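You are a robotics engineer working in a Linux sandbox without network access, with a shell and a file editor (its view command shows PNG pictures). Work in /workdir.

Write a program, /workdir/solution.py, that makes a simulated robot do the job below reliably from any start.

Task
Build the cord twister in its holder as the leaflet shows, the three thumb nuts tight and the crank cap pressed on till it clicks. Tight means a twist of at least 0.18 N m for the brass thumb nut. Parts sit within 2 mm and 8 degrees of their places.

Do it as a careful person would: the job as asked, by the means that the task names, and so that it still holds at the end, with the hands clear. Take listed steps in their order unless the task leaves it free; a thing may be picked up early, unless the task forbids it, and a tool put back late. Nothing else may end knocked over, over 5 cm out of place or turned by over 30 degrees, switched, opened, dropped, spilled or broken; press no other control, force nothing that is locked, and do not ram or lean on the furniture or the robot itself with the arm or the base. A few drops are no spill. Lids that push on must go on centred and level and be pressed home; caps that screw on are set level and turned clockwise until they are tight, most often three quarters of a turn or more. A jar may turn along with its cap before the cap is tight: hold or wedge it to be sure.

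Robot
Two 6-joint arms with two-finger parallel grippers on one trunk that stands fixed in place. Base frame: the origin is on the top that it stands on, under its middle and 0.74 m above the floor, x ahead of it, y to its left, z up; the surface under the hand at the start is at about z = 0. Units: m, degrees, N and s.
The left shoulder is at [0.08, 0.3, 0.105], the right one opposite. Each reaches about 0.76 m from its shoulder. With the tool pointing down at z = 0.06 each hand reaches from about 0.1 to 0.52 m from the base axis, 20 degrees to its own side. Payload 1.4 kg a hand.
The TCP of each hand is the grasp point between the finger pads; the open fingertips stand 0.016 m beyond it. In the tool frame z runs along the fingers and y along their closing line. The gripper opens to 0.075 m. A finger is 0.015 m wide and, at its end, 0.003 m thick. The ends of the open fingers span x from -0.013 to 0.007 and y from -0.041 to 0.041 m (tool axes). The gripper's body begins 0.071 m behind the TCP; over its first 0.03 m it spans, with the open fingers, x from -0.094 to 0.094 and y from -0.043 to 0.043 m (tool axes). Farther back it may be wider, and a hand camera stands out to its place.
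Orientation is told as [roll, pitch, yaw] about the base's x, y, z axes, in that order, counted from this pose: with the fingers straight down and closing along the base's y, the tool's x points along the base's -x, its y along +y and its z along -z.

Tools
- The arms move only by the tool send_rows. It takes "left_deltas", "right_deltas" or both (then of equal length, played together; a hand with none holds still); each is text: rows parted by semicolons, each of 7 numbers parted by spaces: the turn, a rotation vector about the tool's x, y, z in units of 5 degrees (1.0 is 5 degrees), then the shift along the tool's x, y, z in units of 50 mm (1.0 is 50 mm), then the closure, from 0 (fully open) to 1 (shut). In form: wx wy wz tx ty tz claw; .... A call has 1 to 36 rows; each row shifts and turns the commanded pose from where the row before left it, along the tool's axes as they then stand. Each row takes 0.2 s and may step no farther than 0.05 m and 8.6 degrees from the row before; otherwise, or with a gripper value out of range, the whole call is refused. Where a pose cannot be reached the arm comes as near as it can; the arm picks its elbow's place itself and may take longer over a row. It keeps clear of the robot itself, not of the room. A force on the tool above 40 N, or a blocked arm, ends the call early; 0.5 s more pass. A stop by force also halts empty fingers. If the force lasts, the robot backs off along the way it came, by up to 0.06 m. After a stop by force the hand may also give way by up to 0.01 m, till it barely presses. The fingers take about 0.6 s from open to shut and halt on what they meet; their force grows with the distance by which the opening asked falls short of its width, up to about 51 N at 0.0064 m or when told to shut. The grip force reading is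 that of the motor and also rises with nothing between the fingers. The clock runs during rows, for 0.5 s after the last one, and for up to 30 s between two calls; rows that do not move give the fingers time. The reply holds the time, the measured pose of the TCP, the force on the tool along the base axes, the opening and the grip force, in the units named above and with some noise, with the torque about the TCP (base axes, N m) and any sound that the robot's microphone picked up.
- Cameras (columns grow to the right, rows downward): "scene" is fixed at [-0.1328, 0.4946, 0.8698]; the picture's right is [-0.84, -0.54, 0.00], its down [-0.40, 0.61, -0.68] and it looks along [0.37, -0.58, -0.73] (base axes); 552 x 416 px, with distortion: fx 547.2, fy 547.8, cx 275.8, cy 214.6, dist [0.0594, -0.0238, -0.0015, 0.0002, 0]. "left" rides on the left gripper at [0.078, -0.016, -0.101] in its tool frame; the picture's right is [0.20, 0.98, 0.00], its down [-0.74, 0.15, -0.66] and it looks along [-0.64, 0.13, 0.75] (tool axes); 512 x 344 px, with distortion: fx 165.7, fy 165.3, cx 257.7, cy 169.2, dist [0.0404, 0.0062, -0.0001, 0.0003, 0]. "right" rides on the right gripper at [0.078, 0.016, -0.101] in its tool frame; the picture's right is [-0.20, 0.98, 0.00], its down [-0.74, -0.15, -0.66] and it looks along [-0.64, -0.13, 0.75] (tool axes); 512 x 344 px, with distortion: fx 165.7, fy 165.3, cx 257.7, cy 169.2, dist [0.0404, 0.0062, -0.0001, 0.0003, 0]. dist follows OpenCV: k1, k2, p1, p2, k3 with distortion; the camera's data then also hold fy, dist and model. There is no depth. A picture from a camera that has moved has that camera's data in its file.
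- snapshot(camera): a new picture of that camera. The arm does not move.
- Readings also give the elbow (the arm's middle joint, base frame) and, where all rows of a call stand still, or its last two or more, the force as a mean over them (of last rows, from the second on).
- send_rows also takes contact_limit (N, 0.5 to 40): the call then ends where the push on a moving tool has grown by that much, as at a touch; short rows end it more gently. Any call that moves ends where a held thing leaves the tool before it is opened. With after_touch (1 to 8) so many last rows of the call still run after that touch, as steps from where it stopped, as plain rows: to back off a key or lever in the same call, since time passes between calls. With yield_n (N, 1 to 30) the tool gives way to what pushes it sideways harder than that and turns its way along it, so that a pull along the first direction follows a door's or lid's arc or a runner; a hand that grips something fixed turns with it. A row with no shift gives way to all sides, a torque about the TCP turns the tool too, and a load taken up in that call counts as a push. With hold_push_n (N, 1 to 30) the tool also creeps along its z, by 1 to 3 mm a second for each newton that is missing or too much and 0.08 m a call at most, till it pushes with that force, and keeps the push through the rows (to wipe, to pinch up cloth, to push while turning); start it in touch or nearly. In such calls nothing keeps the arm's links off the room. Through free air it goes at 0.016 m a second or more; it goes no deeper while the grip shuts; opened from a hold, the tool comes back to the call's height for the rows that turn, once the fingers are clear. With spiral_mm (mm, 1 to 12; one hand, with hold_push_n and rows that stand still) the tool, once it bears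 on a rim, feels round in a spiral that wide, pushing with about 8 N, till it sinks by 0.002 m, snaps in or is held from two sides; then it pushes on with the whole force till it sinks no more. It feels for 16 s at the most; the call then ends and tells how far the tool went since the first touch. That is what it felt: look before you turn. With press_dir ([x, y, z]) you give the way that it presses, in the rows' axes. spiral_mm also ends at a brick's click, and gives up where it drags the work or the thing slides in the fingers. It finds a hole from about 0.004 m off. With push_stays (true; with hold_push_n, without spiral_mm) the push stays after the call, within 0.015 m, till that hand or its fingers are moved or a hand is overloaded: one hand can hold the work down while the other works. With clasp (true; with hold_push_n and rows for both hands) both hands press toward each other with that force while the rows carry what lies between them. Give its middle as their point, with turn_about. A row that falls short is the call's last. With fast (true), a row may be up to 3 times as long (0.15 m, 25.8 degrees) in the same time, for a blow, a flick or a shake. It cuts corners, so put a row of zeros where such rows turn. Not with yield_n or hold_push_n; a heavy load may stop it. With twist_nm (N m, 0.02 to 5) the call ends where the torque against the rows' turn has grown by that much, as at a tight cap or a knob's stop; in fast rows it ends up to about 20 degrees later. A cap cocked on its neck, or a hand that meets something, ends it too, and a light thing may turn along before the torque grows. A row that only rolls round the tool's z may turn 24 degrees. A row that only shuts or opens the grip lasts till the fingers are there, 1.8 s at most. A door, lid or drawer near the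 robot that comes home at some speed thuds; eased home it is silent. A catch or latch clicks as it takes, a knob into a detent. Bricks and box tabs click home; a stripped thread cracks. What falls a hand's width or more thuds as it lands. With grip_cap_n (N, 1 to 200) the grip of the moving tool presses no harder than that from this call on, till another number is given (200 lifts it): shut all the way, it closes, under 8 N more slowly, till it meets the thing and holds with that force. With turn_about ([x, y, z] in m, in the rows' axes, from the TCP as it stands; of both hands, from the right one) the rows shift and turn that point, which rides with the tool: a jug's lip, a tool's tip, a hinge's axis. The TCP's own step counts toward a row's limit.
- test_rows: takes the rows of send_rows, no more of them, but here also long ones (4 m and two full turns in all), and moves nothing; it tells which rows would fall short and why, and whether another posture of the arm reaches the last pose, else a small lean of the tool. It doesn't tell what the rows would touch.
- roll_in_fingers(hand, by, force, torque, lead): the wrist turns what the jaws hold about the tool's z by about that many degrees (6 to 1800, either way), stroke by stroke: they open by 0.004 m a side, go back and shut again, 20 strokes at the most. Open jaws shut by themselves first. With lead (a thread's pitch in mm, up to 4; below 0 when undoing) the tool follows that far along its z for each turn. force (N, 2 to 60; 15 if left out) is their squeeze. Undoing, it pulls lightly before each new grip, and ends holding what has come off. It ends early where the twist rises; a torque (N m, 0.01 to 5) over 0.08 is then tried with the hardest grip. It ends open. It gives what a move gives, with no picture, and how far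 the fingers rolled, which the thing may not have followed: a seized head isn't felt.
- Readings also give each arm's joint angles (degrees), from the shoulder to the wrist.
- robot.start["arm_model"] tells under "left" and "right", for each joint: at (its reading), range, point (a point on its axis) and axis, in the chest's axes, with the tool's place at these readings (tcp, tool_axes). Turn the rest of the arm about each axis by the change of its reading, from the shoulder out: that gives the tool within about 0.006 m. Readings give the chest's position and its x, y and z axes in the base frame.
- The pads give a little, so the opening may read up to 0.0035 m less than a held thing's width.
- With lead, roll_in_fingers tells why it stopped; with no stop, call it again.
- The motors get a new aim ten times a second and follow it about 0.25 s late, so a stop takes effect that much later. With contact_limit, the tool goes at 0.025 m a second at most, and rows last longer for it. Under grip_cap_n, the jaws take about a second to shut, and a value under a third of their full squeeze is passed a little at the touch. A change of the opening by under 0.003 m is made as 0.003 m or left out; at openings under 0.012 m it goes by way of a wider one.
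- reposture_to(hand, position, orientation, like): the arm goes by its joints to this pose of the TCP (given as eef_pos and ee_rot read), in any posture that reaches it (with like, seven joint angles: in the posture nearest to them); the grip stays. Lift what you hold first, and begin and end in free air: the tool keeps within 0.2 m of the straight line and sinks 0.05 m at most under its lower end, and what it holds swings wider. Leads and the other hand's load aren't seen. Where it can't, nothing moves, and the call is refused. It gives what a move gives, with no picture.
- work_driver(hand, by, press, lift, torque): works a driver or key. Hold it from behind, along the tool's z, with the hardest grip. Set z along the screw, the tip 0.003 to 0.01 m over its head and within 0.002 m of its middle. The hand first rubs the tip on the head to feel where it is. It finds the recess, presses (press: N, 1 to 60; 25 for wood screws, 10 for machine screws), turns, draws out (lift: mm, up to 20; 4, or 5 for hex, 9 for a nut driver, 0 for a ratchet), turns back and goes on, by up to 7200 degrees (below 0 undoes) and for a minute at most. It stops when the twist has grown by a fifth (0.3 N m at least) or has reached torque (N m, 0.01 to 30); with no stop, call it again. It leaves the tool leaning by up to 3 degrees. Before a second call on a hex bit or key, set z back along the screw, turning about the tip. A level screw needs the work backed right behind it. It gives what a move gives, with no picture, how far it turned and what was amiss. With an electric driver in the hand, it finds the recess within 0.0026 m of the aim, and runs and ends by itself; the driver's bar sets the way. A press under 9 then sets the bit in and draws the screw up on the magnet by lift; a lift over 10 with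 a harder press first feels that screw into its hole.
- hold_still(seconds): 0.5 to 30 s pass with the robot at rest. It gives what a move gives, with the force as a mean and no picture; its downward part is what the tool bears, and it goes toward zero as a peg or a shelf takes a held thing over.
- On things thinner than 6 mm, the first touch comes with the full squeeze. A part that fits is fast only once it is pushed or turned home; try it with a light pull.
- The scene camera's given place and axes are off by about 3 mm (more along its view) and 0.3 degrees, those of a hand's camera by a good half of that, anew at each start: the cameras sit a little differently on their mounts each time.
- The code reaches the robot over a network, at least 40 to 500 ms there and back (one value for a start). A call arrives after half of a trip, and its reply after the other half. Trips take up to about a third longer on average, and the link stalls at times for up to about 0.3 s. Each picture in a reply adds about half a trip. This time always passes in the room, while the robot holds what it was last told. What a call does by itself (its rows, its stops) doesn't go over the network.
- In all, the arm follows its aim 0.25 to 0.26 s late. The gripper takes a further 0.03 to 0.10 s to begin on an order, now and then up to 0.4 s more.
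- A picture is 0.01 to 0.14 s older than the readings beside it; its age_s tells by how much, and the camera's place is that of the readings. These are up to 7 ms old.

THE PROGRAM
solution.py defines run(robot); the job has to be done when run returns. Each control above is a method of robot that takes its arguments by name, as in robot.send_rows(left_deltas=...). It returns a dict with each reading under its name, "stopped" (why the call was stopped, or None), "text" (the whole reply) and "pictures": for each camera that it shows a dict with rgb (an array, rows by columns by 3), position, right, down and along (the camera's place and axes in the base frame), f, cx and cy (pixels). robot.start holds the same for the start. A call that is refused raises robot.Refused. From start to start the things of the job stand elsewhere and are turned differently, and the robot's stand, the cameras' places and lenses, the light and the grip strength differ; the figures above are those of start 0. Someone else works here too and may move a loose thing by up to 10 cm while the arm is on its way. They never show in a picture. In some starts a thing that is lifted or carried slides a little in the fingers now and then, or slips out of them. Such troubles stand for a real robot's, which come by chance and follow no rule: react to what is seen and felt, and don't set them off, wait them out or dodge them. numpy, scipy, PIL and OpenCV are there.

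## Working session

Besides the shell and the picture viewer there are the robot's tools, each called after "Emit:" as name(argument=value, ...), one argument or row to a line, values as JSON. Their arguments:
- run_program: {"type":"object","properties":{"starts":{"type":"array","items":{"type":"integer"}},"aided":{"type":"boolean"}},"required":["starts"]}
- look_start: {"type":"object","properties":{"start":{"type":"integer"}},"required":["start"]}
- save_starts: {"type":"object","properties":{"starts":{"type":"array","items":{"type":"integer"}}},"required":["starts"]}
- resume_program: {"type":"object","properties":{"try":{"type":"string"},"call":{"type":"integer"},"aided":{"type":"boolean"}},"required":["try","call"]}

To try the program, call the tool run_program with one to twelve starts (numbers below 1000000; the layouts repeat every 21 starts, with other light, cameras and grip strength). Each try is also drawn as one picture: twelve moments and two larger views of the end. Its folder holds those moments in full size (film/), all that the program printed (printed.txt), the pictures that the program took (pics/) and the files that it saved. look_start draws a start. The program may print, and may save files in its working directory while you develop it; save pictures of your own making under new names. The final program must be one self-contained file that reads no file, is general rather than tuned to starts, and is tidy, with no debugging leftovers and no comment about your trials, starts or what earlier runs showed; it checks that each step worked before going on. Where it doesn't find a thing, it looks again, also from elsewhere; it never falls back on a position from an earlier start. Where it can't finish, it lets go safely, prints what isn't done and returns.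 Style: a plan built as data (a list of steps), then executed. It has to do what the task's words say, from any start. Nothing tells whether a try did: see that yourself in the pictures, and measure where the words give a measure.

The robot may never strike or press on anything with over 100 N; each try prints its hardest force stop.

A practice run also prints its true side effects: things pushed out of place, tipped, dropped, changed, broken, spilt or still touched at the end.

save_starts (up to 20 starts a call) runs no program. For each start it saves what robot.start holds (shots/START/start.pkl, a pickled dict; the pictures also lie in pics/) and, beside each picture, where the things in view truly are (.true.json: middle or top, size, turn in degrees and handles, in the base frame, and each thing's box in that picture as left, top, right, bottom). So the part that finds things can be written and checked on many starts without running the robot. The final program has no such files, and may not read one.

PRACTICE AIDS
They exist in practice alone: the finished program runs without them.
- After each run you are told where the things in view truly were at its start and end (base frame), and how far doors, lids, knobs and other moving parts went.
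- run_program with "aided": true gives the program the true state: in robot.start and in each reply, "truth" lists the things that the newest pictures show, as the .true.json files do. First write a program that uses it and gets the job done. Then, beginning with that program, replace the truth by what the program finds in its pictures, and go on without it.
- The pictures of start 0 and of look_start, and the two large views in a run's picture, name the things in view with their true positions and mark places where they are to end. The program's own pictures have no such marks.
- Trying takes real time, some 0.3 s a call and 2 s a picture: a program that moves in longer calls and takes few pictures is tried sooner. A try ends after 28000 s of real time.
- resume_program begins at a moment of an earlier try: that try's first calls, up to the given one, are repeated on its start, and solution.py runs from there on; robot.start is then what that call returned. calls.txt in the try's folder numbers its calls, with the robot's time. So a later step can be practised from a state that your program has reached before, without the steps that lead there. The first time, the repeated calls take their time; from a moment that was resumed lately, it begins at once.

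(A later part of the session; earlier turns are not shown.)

Emit:
run_program(
  starts=[89,95,88,90,101,85,96,94,97,93],
  aided=true,
)

```text
start 89: the program ran to its end; ended at 1580 s after 864 calls; force stops 0; side effects: none; picture: runs/045_start89/film.png
truly, at the start (base frame, m): brass bush middle [0.136, 0.114, 0.008], turned -114.0 degrees; pinion spindle middle [0.467, 0.247, 0.014], turned 178.0 degrees; spacer middle [0.153, -0.314, 0.014], turned -176.0 degrees; brass bush middle [0.495, -0.033, 0.008], turned 91.0 degrees; pinion spindle middle [0.434, 0.103, 0.018], turned -94.0 degrees; spacer middle [0.405, 0.024, 0.024], turned 46.0 degrees; brass bush middle [0.082, 0.012, 0.008], turned 56.0 degrees; pinion spindle middle [0.128, -0.044, 0.01], turned -73.0 degrees; spacer middle [0.298, -0.18, 0.022], turned -21.0 degrees; drive gear middle [0.486, 0.045, 0.04], turned -13.0 degrees; gear cover middle [0.443, -0.25, 0.018], turned -90.0 degrees; twister crank middle [0.183, -0.258, 0.02], turned -130.0 degrees; brass thumb nut middle [0.399, -0.147, 0.012], turned 9.0 degrees; brass thumb nut middle [0.08, -0.123, 0.007], turned -158.0 degrees; brass thumb nut middle [0.178, -0.136, 0.007], turned -157.0 degrees; braiding die middle [0.424, 0.326, 0.02], turned -90.0 degrees
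truly, at the end (base frame, m): gear cover middle [0.348, -0.056, 0.096], turned -90.0 degrees; twister crank middle [0.347, -0.081, 0.129], turned -92.0 degrees; brass thumb nut middle [0.374, -0.011, 0.099], turned -89.0 degrees; brass thumb nut middle [0.296, -0.055, 0.099], turned 140.0 degrees; brass thumb nut middle [0.373, -0.101, 0.099], turned 146.0 degrees; crank cap middle [0.348, -0.057, 0.13], turned -101.0 degrees; flat box lid flap middle [0.29, -0.464, 0.002], turned to 0.0 degrees (shut 90.0, open 0.0); flat box left lid wing middle [0.186, -0.549, 0.002], turned to 0.0 degrees (shut 90.0, open 0.0); flat box lid middle [0.29, -0.551, 0.002], turned to 0.0 degrees (shut 90.0, open 0.0); die bridge middle [0.368, 0.382, 0.022], turned 0.0 degrees; black thumb nut middle [0.338, 0.326, 0.015], turned -90.0 degrees; bridge board middle [0.368, 0.355, 0.009], turned -90.0 degrees; flat box left back ear middle [0.176, -0.644, 0.002], turned to 0.0 degrees (shut 90.0, open 0.0); flat box right lid wing middle [0.394, -0.549, 0.002], turned to 0.0 degrees (shut 90.0, open 0.0); flat box back wall middle [0.29, -0.643, 0.002], turned to -0.0 degrees (shut 90.0, open 0.0); braiding die middle [0.424, 0.326, 0.02], turned -90.0 degrees
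truly, parts that move: flat box lid flap turns from 90 (shut) to 0 (open) degrees: 0 at the start, 0 to 0 on the way, 0 at the end; flat box lid turns from 90 (shut) to 0 (open) degrees: 0 at the start, 0 to 0 on the way, 0 at the end; flat box right lid wing turns from 90 (shut) to 0 (open) degrees: 0 at the start, 0 to 0 on the way, 0 at the end; flat box left lid wing turns from 90 (shut) to 0 (open) degrees: 0 at the start, 0 to 0 on the way, 0 at the end; flat box right back ear turns from 90 (shut) to 0 (open) degrees: 0 at the start, 0 to 0 on the way, 0 at the end; flat box left back ear turns from 90 (shut) to 0 (open) degrees: 0 at the start, 0 to 0 on the way, 0 at the end; flat box back wall turns from 90 (shut) to 0 (open) degrees: -0 at the start, -0 to -0 on the way, -0 at the end
ok

start 95: the program ran to its end; ended at 1889 s after 1058 calls; force stops 0; side effects: none; picture: runs/045_start95/film.png
truly, at the start (base frame, m): brass bush middle [0.187, 0.089, 0.008], turned -117.0 degrees; pinion spindle middle [0.129, 0.168, 0.014], turned -124.0 degrees; brass bush middle [0.177, -0.217, 0.008], turned 89.0 degrees; pinion spindle middle [0.511, 0.098, 0.012], turned -48.0 degrees; spacer middle [0.158, 0.043, 0.014], turned -34.0 degrees; brass bush middle [0.21, 0.003, 0.008], turned 90.0 degrees; pinion spindle middle [0.497, -0.1, 0.01], turned -70.0 degrees; spacer middle [0.232, -0.135, 0.024], turned 69.0 degrees; drive gear middle [0.559, 0.238, 0.04], turned 88.0 degrees; gear cover middle [0.443, -0.25, 0.018], turned -90.0 degrees; twister crank middle [0.337, -0.219, 0.028], turned 93.0 degrees; brass thumb nut middle [0.331, -0.009, 0.017], turned 89.0 degrees; brass thumb nut middle [0.128, -0.088, 0.007],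 turned 28.0 degrees; brass thumb nut middle [0.158, -0.288, 0.007], turned -62.0 degrees; crank cap middle [0.302, -0.368, 0.007], turned -116.0 degrees; braiding die middle [0.424, 0.326, 0.02], turned -90.0 degrees
truly, at the end (base frame, m): spacer middle [0.295, -0.055, 0.073], turned 94.0 degrees; drive gear middle [0.347, -0.055, 0.091], turned -7.0 degrees; gear cover middle [0.348, -0.055, 0.096], turned -90.0 degrees; twister crank middle [0.345, -0.08, 0.129], turned -97.0 degrees; brass thumb nut middle [0.295, -0.055, 0.099], turned -89.0 degrees; brass thumb nut middle [0.374, -0.01, 0.099], turned 33.0 degrees; brass thumb nut middle [0.373, -0.1, 0.099], turned -142.0 degrees; crank cap middle [0.347, -0.056, 0.13], turned 54.0 degrees; black thumb nut middle [0.268, 0.326, 0.015], turned -90.0 degrees; flat box lid flap middle [0.29, -0.464, 0.002], turned to 0.0 degrees (shut 90.0, open 0.0); die bridge middle [0.368, 0.382, 0.022], turned 0.0 degrees; flat box left lid wing middle [0.186, -0.549, 0.002], turned to 0.0 degrees (shut 90.0, open 0.0); flat box lid middle [0.29, -0.551, 0.002], turned to 0.0 degrees (shut 90.0, open 0.0); black thumb nut middle [0.338, 0.326, 0.015], turned -90.0 degrees; bridge board middle [0.368, 0.355, 0.009], turned -90.0 degrees; flat box right lid wing middle [0.394, -0.549, 0.002], turned to 0.0 degrees (shut 90.0, open 0.0)
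truly, parts that move: flat box lid flap turns from 90 (shut) to 0 (open) degrees: 0 at the start, 0 to 0 on the way, 0 at the end; flat box lid turns from 90 (shut) to 0 (open) degrees: 0 at the start, 0 to 0 on the way, 0 at the end; flat box left lid wing turns from 90 (shut) to 0 (open) degrees: 0 at the start, 0 to 0 on the way, 0 at the end; flat box right lid wing turns from 90 (shut) to 0 (open) degrees: 0 at the start, 0 to 0 on the way, 0 at the end
ok

start 88: the program ran to its end; ended at 1740 s after 852 calls; force stops 0; side effects: none; picture: runs/045_start88/film.png
truly, at the start (base frame, m): brass bush middle [0.318, 0.118, 0.012], turned -167.0 degrees; pinion spindle middle [0.114, 0.06, 0.014], turned 167.0 degrees; spacer middle [0.19, -0.116, 0.014], turned 150.0 degrees; brass bush middle [0.421, 0.042, 0.012], turned 100.0 degrees; pinion spindle middle [0.185, 0.144, 0.01], turned -58.0 degrees; brass bush middle [0.405, 0.174, 0.008], turned -23.0 degrees; pinion spindle middle [0.12, -0.089, 0.01], turned 94.0 degrees; spacer middle [0.33, -0.449, 0.007], turned 180.0 degrees; drive gear middle [0.47, -0.033, 0.044], turned 150.0 degrees; gear cover middle [0.443, -0.35, 0.018], turned -90.0 degrees; twister crank middle [0.198, -0.205, 0.026], turned -161.0 degrees; brass thumb nut middle [0.448, -0.104, 0.009], turned 105.0 degrees; brass thumb nut middle [0.314, -0.109, 0.017], turned -89.0 degrees; crank cap middle [0.492, -0.122, 0.007], turned -48.0 degrees; die bridge middle [0.368, 0.282, 0.022], turned 0.0 degrees; braiding die middle [0.424, 0.226, 0.02], turned -90.0 degrees
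truly, at the end (base frame, m): brass bush middle [0.33, -0.187, 0.059], turned 39.0 degrees; spacer middle [0.374, -0.111, 0.073], turned 60.0 degrees; brass bush middle [0.385, -0.156, 0.059], turned 144.0 degrees; pinion spindle middle [0.385, -0.155, 0.059], turned -60.0 degrees; brass bush middle [0.33, -0.124, 0.059], turned -162.0 degrees; pinion spindle middle [0.33, -0.124, 0.059], turned -63.0 degrees; gear cover middle [0.348, -0.156, 0.096], turned -90.0 degrees; twister crank middle [0.346, -0.181, 0.129], turned -94.0 degrees; brass thumb nut middle [0.296, -0.155, 0.099], turned -104.0 degrees; brass thumb nut middle [0.374, -0.201, 0.099], turned 160.0 degrees; brass thumb nut middle [0.375, -0.111, 0.099], turned 28.0 degrees; crank cap middle [0.348, -0.157, 0.13], turned -85.0 degrees; flat box lid flap middle [0.29, -0.564, 0.002], turned to 0.0 degrees (shut 90.0, open 0.0); flat box left lid wing middle [0.186, -0.649, 0.002], turned to 0.0 degrees (shut 90.0, open 0.0); cover board middle [0.371, -0.35, 0.01], turned -90.0 degrees; flat box lid middle [0.29, -0.651, 0.002], turned to 0.0 degrees (shut 90.0, open 0.0)
truly, parts that move: flat box lid flap turns from 90 (shut) to 0 (open) degrees: 0 at the start, 0 to 0 on the way, 0 at the end; flat box left lid wing turns from 90 (shut) to 0 (open) degrees: 0 at the start, 0 to 0 on the way, 0 at the end; flat box right lid wing turns from 90 (shut) to 0 (open) degrees: 0 at the start, 0 to 0 on the way, 0 at the end; flat box lid turns from 90 (shut) to 0 (open) degrees: 0 at the start, 0 to 0 on the way, 0 at the end
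ok

start 90: the program ran to its end; ended at 1706 s after 883 calls; force stops 0; side effects: none; picture: runs/045_start90/film.png
truly, at the start (base frame, m): brass bush middle [0.139, 0.1, 0.008], turned 160.0 degrees; pinion spindle middle [0.153, 0.192, 0.014], turned 23.0 degrees; spacer middle [0.181, -0.041, 0.014], turned -111.0 degrees; brass bush middle [0.286, 0.038, 0.009], turned -123.0 degrees; pinion spindle middle [0.455, 0.07, 0.018], turned 97.0 degrees; brass bush middle [0.34, 0.04, 0.008], turned 19.0 degrees; pinion spindle middle [0.491, -0.099, 0.01], turned -28.0 degrees; spacer middle [0.115, -0.111, 0.014], turned -114.0 degrees; drive gear middle [0.316, 0.113, 0.038], turned 173.0 degrees; gear cover middle [0.443, -0.25, 0.018], turned -90.0 degrees; twister crank middle [0.286, -0.388, 0.02], turned 81.0 degrees; brass thumb nut middle [0.481, -0.02, 0.007], turned 18.0 degrees; brass thumb nut middle [0.151, 0.005, 0.007], turned 48.0 degrees; brass thumb nut middle [0.172, -0.146, 0.007], turned 15.0 degrees; crank cap middle [0.333, -0.015, 0.017], turned -112.0 degrees; braiding die middle [0.424, 0.326, 0.02], turned -90.0 degrees
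truly, at the end (base frame, m): spacer middle [0.296, -0.055, 0.073], turned 179.0 degrees; gear cover middle [0.348, -0.056, 0.096], turned -91.0 degrees; twister crank middle [0.346, -0.081, 0.129], turned -94.0 degrees; brass thumb nut middle [0.374, -0.011, 0.099], turned 127.0 degrees; brass thumb nut middle [0.373, -0.101, 0.099], turned -67.0 degrees; brass thumb nut middle [0.296, -0.055, 0.099], turned -161.0 degrees; crank cap middle [0.348, -0.056, 0.13], turned 27.0 degrees; flat box lid flap middle [0.29, -0.464, 0.002], turned to 0.0 degrees (shut 90.0, open 0.0); flat box left lid wing middle [0.186, -0.549, 0.002], turned to 0.0 degrees (shut 90.0, open 0.0); flat box lid middle [0.29, -0.551, 0.002], turned to 0.0 degrees (shut 90.0, open 0.0); black thumb nut middle [0.268, 0.326, 0.015], turned -90.0 degrees; die bridge middle [0.368, 0.382, 0.022], turned 0.0 degrees; bridge board middle [0.368, 0.355, 0.009], turned -90.0 degrees; flat box right lid wing middle [0.394, -0.549, 0.002], turned to 0.0 degrees (shut 90.0, open 0.0); flat box left back ear middle [0.176, -0.644, 0.002], turned to 0.0 degrees (shut 90.0, open 0.0); flat box back wall middle [0.29, -0.643, 0.002], turned to -0.0 degrees (shut 90.0, open 0.0)
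truly, parts that move: flat box lid flap turns from 90 (shut) to 0 (open) degrees: 0 at the start, 0 to 0 on the way, 0 at the end; flat box lid turns from 90 (shut) to 0 (open) degrees: 0 at the start, 0 to 0 on the way, 0 at the end; flat box left lid wing turns from 90 (shut) to 0 (open) degrees: 0 at the start, 0 to 0 on the way, 0 at the end; flat box right lid wing turns from 90 (shut) to 0 (open) degrees: 0 at the start, 0 to 0 on the way, 0 at the end; flat box left back ear turns from 90 (shut) to 0 (open) degrees: 0 at the start, 0 to 0 on the way, 0 at the end; flat box back wall turns from 90 (shut) to 0 (open) degrees: -0 at the start, -0 to -0 on the way, -0 at the end
ok

start 101: the program ran to its end; ended at 1910 s after 917 calls; force stops 0; side effects: none; picture: runs/045_start101/film.png
truly, at the start (base frame, m): brass bush middle [0.199, -0.178, 0.008], turned 40.0 degrees; pinion spindle middle [0.313, 0.297, 0.014], turned 72.0 degrees; spacer middle [0.466, -0.015, 0.014], turned -178.0 degrees; brass bush middle [0.497, 0.016, 0.008], turned 0.0 degrees; pinion spindle middle [0.311, 0.092, 0.018], turned -3.0 degrees; spacer middle [0.38, -0.359, 0.014], turned 124.0 degrees; brass bush middle [0.179, 0.039, 0.008], turned 56.0 degrees; pinion spindle middle [0.463, 0.259, 0.01], turned -16.0 degrees; spacer middle [0.191, -0.034, 0.014], turned 2.0 degrees; drive gear middle [0.103, 0.018, 0.04], turned -141.0 degrees; gear cover middle [0.443, -0.25, 0.018], turned -90.0 degrees; twister crank middle [0.152, -0.141, 0.02], turned 78.0 degrees; brass thumb nut middle [0.289, -0.164, 0.011], turned 155.0 degrees; brass thumb nut middle [0.257, -0.115, 0.017], turned -108.0 degrees; braiding die middle [0.424, 0.326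, 0.02], turned -90.0 degrees; black thumb nut middle [0.338, 0.326, 0.015], turned -90.0 degrees
truly, at the end (base frame, m): drive gear middle [0.348, -0.056, 0.091], turned 85.0 degrees; gear cover middle [0.348, -0.056, 0.096], turned -91.0 degrees; twister crank middle [0.346, -0.081, 0.129], turned -95.0 degrees; brass thumb nut middle [0.373, -0.101, 0.099], turned 111.0 degrees; brass thumb nut middle [0.374, -0.011, 0.099], turned -172.0 degrees; brass thumb nut middle [0.296, -0.055, 0.099], turned 109.0 degrees; crank cap middle [0.348, -0.057, 0.13], turned -88.0 degrees; flat box lid flap middle [0.29, -0.464, 0.002], turned to 0.0 degrees (shut 90.0, open 0.0); flat box lid middle [0.29, -0.551, 0.002], turned to 0.0 degrees (shut 90.0, open 0.0); black thumb nut middle [0.268, 0.326, 0.015], turned -90.0 degrees; die bridge middle [0.368, 0.382, 0.022], turned 0.0 degrees; black thumb nut middle [0.338, 0.326, 0.015], turned -90.0 degrees; flat box left back ear middle [0.176, -0.644, 0.002], turned to 0.0 degrees (shut 90.0, open 0.0); bridge board middle [0.368, 0.355, 0.009], turned -90.0 degrees; flat box back wall middle [0.29, -0.643, 0.002], turned to -0.0 degrees (shut 90.0, open 0.0); flat box right lid wing middle [0.394, -0.549, 0.002], turned to 0.0 degrees (shut 90.0, open 0.0)
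truly, parts that move: flat box lid flap turns from 90 (shut) to 0 (open) degrees: 0 at the start, 0 to 0 on the way, 0 at the end; flat box lid turns from 90 (shut) to 0 (open) degrees: 0 at the start, 0 to 0 on the way, 0 at the end; flat box right lid wing turns from 90 (shut) to 0 (open) degrees: 0 at the start, 0 to 0 on the way, 0 at the end; flat box left lid wing turns from 90 (shut) to 0 (open) degrees: 0 at the start, 0 to 0 on the way, 0 at the end; flat box right back ear turns from 90 (shut) to 0 (open) degrees: 0 at the start, 0 to 0 on the way, 0 at the end; flat box left back ear turns from 90 (shut) to 0 (open) degrees: 0 at the start, 0 to 0 on the way, 0 at the end; flat box back wall turns from 90 (shut) to 0 (open) degrees: -0 at the start, -0 to -0 on the way, -0 at the end
ok

start 85: the program ran to its end; ended at 1795 s after 865 calls; force stops 0; side effects: none; picture: runs/045_start85/film.png
truly, at the start (base frame, m): brass bush middle [0.295, 0.183, 0.012], turned 59.0 degrees; pinion spindle middle [0.154, 0.205, 0.014], turned 129.0 degrees; spacer middle [0.489, -0.125, 0.014], turned 136.0 degrees; brass bush middle [0.495, 0.003, 0.008], turned -70.0 degrees; pinion spindle middle [0.173, -0.1, 0.01], turned -90.0 degrees; spacer middle [0.477, -0.048, 0.014], turned 47.0 degrees; brass bush middle [0.463, 0.214, 0.012], turned 148.0 degrees; spacer middle [0.463, -0.13, 0.007], turned -94.0 degrees; drive gear middle [0.198, 0.088, 0.034], turned -150.0 degrees; gear cover middle [0.35, -0.378, 0.014], turned -113.0 degrees; twister crank middle [0.21, -0.174, 0.02], turned 94.0 degrees; brass thumb nut middle [0.355, 0.025, 0.017], turned -4.0 degrees; brass thumb nut middle [0.154, -0.184, 0.007], turned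 -136.0 degrees; brass thumb nut middle [0.194, -0.002, 0.007], turned -16.0 degrees; crank cap middle [0.292, -0.262, 0.015], turned 105.0 degrees; braiding die middle [0.424, 0.326, 0.02], turned -90.0 degrees
truly, at the end (base frame, m): spacer middle [0.296, -0.055, 0.073], turned 20.0 degrees; spacer middle [0.375, -0.011, 0.073], turned -73.0 degrees; drive gear middle [0.348, -0.056, 0.091], turned 85.0 degrees; gear cover middle [0.348, -0.055, 0.096], turned 29.0 degrees; twister crank middle [0.346, -0.08, 0.129], turned -95.0 degrees; brass thumb nut middle [0.374, -0.101, 0.099], turned 72.0 degrees; brass thumb nut middle [0.296, -0.055, 0.099], turned 176.0 degrees; brass thumb nut middle [0.374, -0.011, 0.099], turned 143.0 degrees; crank cap middle [0.348, -0.056, 0.129], turned -131.0 degrees; flat box lid flap middle [0.29, -0.464, 0.002], turned to 0.0 degrees (shut 90.0, open 0.0); flat box left lid wing middle [0.186, -0.549, 0.002], turned to 0.0 degrees (shut 90.0, open 0.0); black thumb nut middle [0.268, 0.326, 0.015], turned -90.0 degrees; flat box lid middle [0.29, -0.551, 0.002], turned to 0.0 degrees (shut 90.0, open 0.0); die bridge middle [0.368, 0.382, 0.022], turned 0.0 degrees; black thumb nut middle [0.338, 0.326, 0.015], turned -90.0 degrees; bridge board middle [0.368, 0.355, 0.009], turned -90.0 degrees
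truly, parts that move: flat box lid flap turns from 90 (shut) to 0 (open) degrees: 0 at the start, 0 to 0 on the way, 0 at the end; flat box left lid wing turns from 90 (shut) to 0 (open) degrees: 0 at the start, 0 to 0 on the way, 0 at the end; flat box lid turns from 90 (shut) to 0 (open) degrees: 0 at the start, 0 to 0 on the way, 0 at the end
ok

start 96: the program ran to its end; ended at 1595 s after 825 calls; force stops 0; side effects: tw spacer1 is still touched; picture: runs/045_start96/film.png
truly, at the start (base frame, m): brass bush middle [0.113, -0.102, 0.008], turned -123.0 degrees; pinion spindle middle [0.405, 0.152, 0.018], turned -6.0 degrees; spacer middle [0.499, -0.139, 0.014], turned 150.0 degrees; brass bush middle [0.124, 0.073, 0.008], turned -142.0 degrees; pinion spindle middle [0.184, 0.106, 0.014], turned -102.0 degrees; spacer middle [0.214, -0.219, 0.007], turned -102.0 degrees; brass bush middle [0.315, -0.008, 0.008], turned 42.0 degrees; pinion spindle middle [0.401, 0.022, 0.018], turned 145.0 degrees; spacer middle [0.155, -0.127, 0.014], turned -93.0 degrees; drive gear middle [0.468, 0.137, 0.044], turned -175.0 degrees; gear cover middle [0.443, -0.3, 0.018], turned -90.0 degrees; twister crank middle [0.393, -0.43, 0.02], turned 30.0 degrees; brass thumb nut middle [0.358, -0.145, 0.017], turned 62.0 degrees; brass thumb nut middle [0.268, -0.337, 0.015], turned -137.0 degrees; brass thumb nut middle [0.182, -0.35, 0.007], turned -80.0 degrees; crank cap middle [0.469, -0.021, 0.007], turned 35.0 degrees
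truly, at the end (base frame, m): brass bush middle [0.33, -0.137, 0.059], turned -96.0 degrees; pinion spindle middle [0.33, -0.137, 0.059], turned -166.0 degrees; spacer middle [0.145, 0.031, 0.014], turned -17.0 degrees; brass bush middle [0.384, -0.105, 0.059], turned 168.0 degrees; pinion spindle middle [0.384, -0.105, 0.059], turned -21.0 degrees; spacer middle [0.373, -0.06, 0.101], turned -73.0 degrees; brass bush middle [0.329, -0.074, 0.059], turned 48.0 degrees; pinion spindle middle [0.329, -0.074, 0.059], turned 65.0 degrees; spacer middle [0.373, -0.06, 0.073], turned -10.0 degrees; drive gear middle [0.348, -0.105, 0.091], turned 152.0 degrees; gear cover middle [0.443, -0.3, 0.018], turned -90.0 degrees; twister crank middle [0.393, -0.43, 0.02], turned 30.0 degrees; brass thumb nut middle [0.364, 0.093, 0.051], turned 45.0 degrees; brass thumb nut middle [0.268, -0.337, 0.015], turned -137.0 degrees; brass thumb nut middle [0.182, -0.35, 0.007], turned -80.0 degrees; crank cap middle [0.468, -0.03, 0.007], turned 41.0 degrees
truly, parts that move: flat box lid flap turns from 90 (shut) to 0 (open) degrees: 0 at the start, 0 to 0 on the way, 0 at the end; flat box left lid wing turns from 90 (shut) to 0 (open) degrees: 0 at the start, 0 to 0 on the way, 0 at the end
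FAILED at spacer 1

start 94: the program ran to its end; ended at 1494 s after 799 calls; force stops 0; side effects: none; picture: runs/045_start94/film.png
truly, at the start (base frame, m): brass bush middle [0.17, 0.019, 0.008], turned 55.0 degrees; pinion spindle middle [0.145, 0.095, 0.014], turned 78.0 degrees; spacer middle [0.495, -0.165, 0.014], turned -95.0 degrees; brass bush middle [0.157, 0.178, 0.008], turned -13.0 degrees; pinion spindle middle [0.45, -0.06, 0.014], turned -92.0 degrees; spacer middle [0.164, -0.183, 0.014], turned 143.0 degrees; brass bush middle [0.317, 0.069, 0.012], turned 105.0 degrees; pinion spindle middle [0.381, 0.116, 0.035], turned 145.0 degrees; spacer middle [0.106, -0.161, 0.014], turned -67.0 degrees; drive gear middle [0.464, 0.1, 0.044], turned -170.0 degrees; gear cover middle [0.434, -0.348, 0.018], turned -84.0 degrees; twister crank middle [0.274, -0.349, 0.028], turned 38.0 degrees; brass thumb nut middle [0.433, -0.17, 0.017], turned 88.0 degrees; brass thumb nut middle [0.264, -0.113, 0.017], turned 174.0 degrees; brass thumb nut middle [0.245, -0.279, 0.011], turned 115.0 degrees; crank cap middle [0.293, -0.472, 0.007], turned -134.0 degrees
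truly, at the end (base frame, m): spacer middle [0.295, -0.155, 0.073], turned -151.0 degrees; gear cover middle [0.348, -0.156, 0.096], turned -91.0 degrees; twister crank middle [0.348, -0.18, 0.129], turned -89.0 degrees; brass thumb nut middle [0.373, -0.201, 0.099], turned 13.0 degrees; brass thumb nut middle [0.296, -0.155, 0.099], turned 134.0 degrees; brass thumb nut middle [0.374, -0.111, 0.099], turned 134.0 degrees; crank cap middle [0.348, -0.156, 0.13], turned -94.0 degrees; flat box lid flap middle [0.29, -0.564, 0.002], turned to 0.0 degrees (shut 90.0, open 0.0); cover board middle [0.362, -0.355, 0.01], turned -84.0 degrees; navy bobbin middle [0.268, 0.683, 0.036], turned -90.0 degrees; flat box left lid wing middle [0.186, -0.649, 0.002], turned to 0.0 degrees (shut 90.0, open 0.0); flat box lid middle [0.29, -0.651, 0.002], turned to 0.0 degrees (shut 90.0, open 0.0); scarlet bobbin middle [0.333, 0.683, 0.036], turned -90.0 degrees; die bridge middle [0.368, 0.282, 0.022], turned 0.0 degrees; black thumb nut middle [0.268, 0.226, 0.015], turned -90.0 degrees; flat box right lid wing middle [0.394, -0.649, 0.002], turned to 0.0 degrees (shut 90.0, open 0.0)
truly, parts that move: flat box lid flap turns from 90 (shut) to 0 (open) degrees: 0 at the start, 0 to 0 on the way, 0 at the end; flat box left lid wing turns from 90 (shut) to 0 (open) degrees: 0 at the start, 0 to 0 on the way, 0 at the end; flat box lid turns from 90 (shut) to 0 (open) degrees: 0 at the start, 0 to 0 on the way, 0 at the end; flat box right lid wing turns from 90 (shut) to 0 (open) degrees: 0 at the start, 0 to 0 on the way, 0 at the end
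ok

start 97: the program ran to its end; ended at 1890 s after 954 calls; force stops 0; side effects: none; picture: runs/045_start97/film.png
truly, at the start (base frame, m): brass bush middle [0.178, 0.181, 0.008], turned -74.0 degrees; pinion spindle middle [0.406, 0.216, 0.014], turned -80.0 degrees; spacer middle [0.286, -0.205, 0.011], turned -146.0 degrees; brass bush middle [0.318, 0.063, 0.012], turned -82.0 degrees; pinion spindle middle [0.141, -0.203, 0.01], turned -13.0 degrees; spacer middle [0.302, -0.255, 0.022], turned -67.0 degrees; brass bush middle [0.194, -0.002, 0.008], turned -57.0 degrees; pinion spindle middle [0.455, 0.047, 0.018], turned 31.0 degrees; spacer middle [0.264, -0.075, 0.024], turned -25.0 degrees; drive gear middle [0.473, -0.051, 0.04], turned -65.0 degrees; gear cover middle [0.443, -0.3, 0.018], turned -90.0 degrees; twister crank middle [0.146, -0.068, 0.02], turned -28.0 degrees; brass thumb nut middle [0.222, -0.371, 0.012], turned 118.0 degrees; brass thumb nut middle [0.411, -0.151, 0.017], turned 135.0 degrees; brass thumb nut middle [0.188, -0.271, 0.007], turned -93.0 degrees; crank cap middle [0.496, -0.15, 0.007], turned -131.0 degrees
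truly, at the end (base frame, m): brass bush middle [0.33, -0.073, 0.059], turned 96.0 degrees; pinion spindle middle [0.385, -0.105, 0.059], turned 82.0 degrees; spacer middle [0.374, -0.061, 0.073], turned -2.0 degrees; brass bush middle [0.384, -0.105, 0.059], turned 130.0 degrees; pinion spindle middle [0.33, -0.073, 0.059], turned 83.0 degrees; brass bush middle [0.33, -0.137, 0.059], turned 171.0 degrees; pinion spindle middle [0.33, -0.137, 0.059], turned 141.0 degrees; spacer middle [0.296, -0.105, 0.073], turned 80.0 degrees; drive gear middle [0.348, -0.105, 0.091], turned 177.0 degrees; gear cover middle [0.348, -0.105, 0.096], turned -90.0 degrees; twister crank middle [0.347, -0.13, 0.129], turned -93.0 degrees; brass thumb nut middle [0.374, -0.15, 0.099], turned 18.0 degrees; brass thumb nut middle [0.374, -0.06, 0.099], turned -170.0 degrees; brass thumb nut middle [0.296, -0.105, 0.099], turned 64.0 degrees; crank cap middle [0.348, -0.106, 0.13], turned 113.0 degrees; flat box lid flap middle [0.29, -0.514, 0.002], turned to 0.0 degrees (shut 90.0, open 0.0)
truly, parts that move: flat box left lid wing turns from 90 (shut) to 0 (open) degrees: 0 at the start, 0 to 0 on the way, 0 at the end; flat box lid flap turns from 90 (shut) to 0 (open) degrees: 0 at the start, 0 to 0 on the way, 0 at the end
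ok

start 93: the program ran to its end; ended at 1833 s after 902 calls; force stops 0; side effects: none; picture: runs/045_start93/film.png
truly, at the start (base frame, m): brass bush middle [0.139, 0.104, 0.008], turned -125.0 degrees; pinion spindle middle [0.417, 0.194, 0.018], turned -126.0 degrees; spacer middle [0.11, -0.05, 0.014], turned -38.0 degrees; brass bush middle [0.309, 0.098, 0.012], turned -23.0 degrees; pinion spindle middle [0.15, -0.114, 0.014], turned -75.0 degrees; spacer middle [0.251, -0.235, 0.022], turned -70.0 degrees; brass bush middle [0.158, -0.061, 0.008], turned -63.0 degrees; pinion spindle middle [0.578, 0.229, 0.01], turned 41.0 degrees; spacer middle [0.161, -0.021, 0.014], turned 121.0 degrees; drive gear middle [0.482, -0.005, 0.04], turned -74.0 degrees; gear cover middle [0.381, -0.259, 0.018], turned -99.0 degrees; twister crank middle [0.479, -0.118, 0.02], turned 109.0 degrees; brass thumb nut middle [0.078, -0.124, 0.007], turned -114.0 degrees; brass thumb nut middle [0.102, -0.182, 0.007], turned -56.0 degrees; brass thumb nut middle [0.273, -0.185, 0.012], turned 99.0 degrees; crank cap middle [0.363, -0.16, 0.007], turned 115.0 degrees
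truly, at the end (base frame, m): brass bush middle [0.329, -0.024, 0.059], turned -113.0 degrees; spacer middle [0.374, -0.01, 0.073], turned 35.0 degrees; spacer middle [0.296, -0.055, 0.073], turned -24.0 degrees; brass bush middle [0.329, -0.087, 0.059], turned -168.0 degrees; pinion spindle middle [0.329, -0.024, 0.059], turned 60.0 degrees; drive gear middle [0.348, -0.056, 0.091], turned -95.0 degrees; gear cover middle [0.348, -0.055, 0.096], turned -90.0 degrees; twister crank middle [0.346, -0.08, 0.129], turned -95.0 degrees; brass thumb nut middle [0.373, -0.1, 0.099], turned 131.0 degrees; brass thumb nut middle [0.374, -0.01, 0.101], turned 109.0 degrees; brass thumb nut middle [0.296, -0.055, 0.101], turned -158.0 degrees; crank cap middle [0.348, -0.056, 0.129], turned -75.0 degrees; black thumb nut middle [0.268, 0.326, 0.015], turned -90.0 degrees; die bridge middle [0.368, 0.382, 0.022], turned 0.0 degrees; flat box lid flap middle [0.29, -0.464, 0.002], turned to 0.0 degrees (shut 90.0, open 0.0); flat box left lid wing middle [0.186, -0.549, 0.002], turned to 0.0 degrees (shut 90.0, open 0.0)
truly, parts that move: flat box lid flap turns from 90 (shut) to 0 (open) degrees: 0 at the start, 0 to 0 on the way, 0 at the end; flat box left lid wing turns from 90 (shut) to 0 (open) degrees: 0 at the start, 0 to 0 on the way, 0 at the end
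ok
```

```bash
cd /workdir; ls runs | tail -15; wc -l src/*.py; cat dev/show.py
```

```text
044_start33
044_start58
044_start60
044_start61
044_start62
045_start101
045_start85
045_start88
045_start89
045_start90
045_start93
045_start94
045_start95
045_start96
045_start97
   193 src/a_geom.py
   134 src/b_camera.py
   200 src/c_calib.py
   151 src/d_shapes.py
   214 src/e_arm.py
    88 src/g_paddle.py
   157 src/h_parts.py
   297 src/i_see.py
   264 src/k_plan.py
   224 src/m_bench.py
   398 src/n_work.py
   361 src/p_job.py
  2681 total
import re,sys
t=open(sys.argv[1]+'/out.txt').read()
t=re.sub(r'\n(?! *\d+ +\d+\.\d )',' ',t); t=re.sub(r' +',' ',t).replace('[ ','[').replace(' ]',']').replace('np.float64','')
for l in t.split('\n'): print(l.strip()[:int(sys.argv[2])])
```

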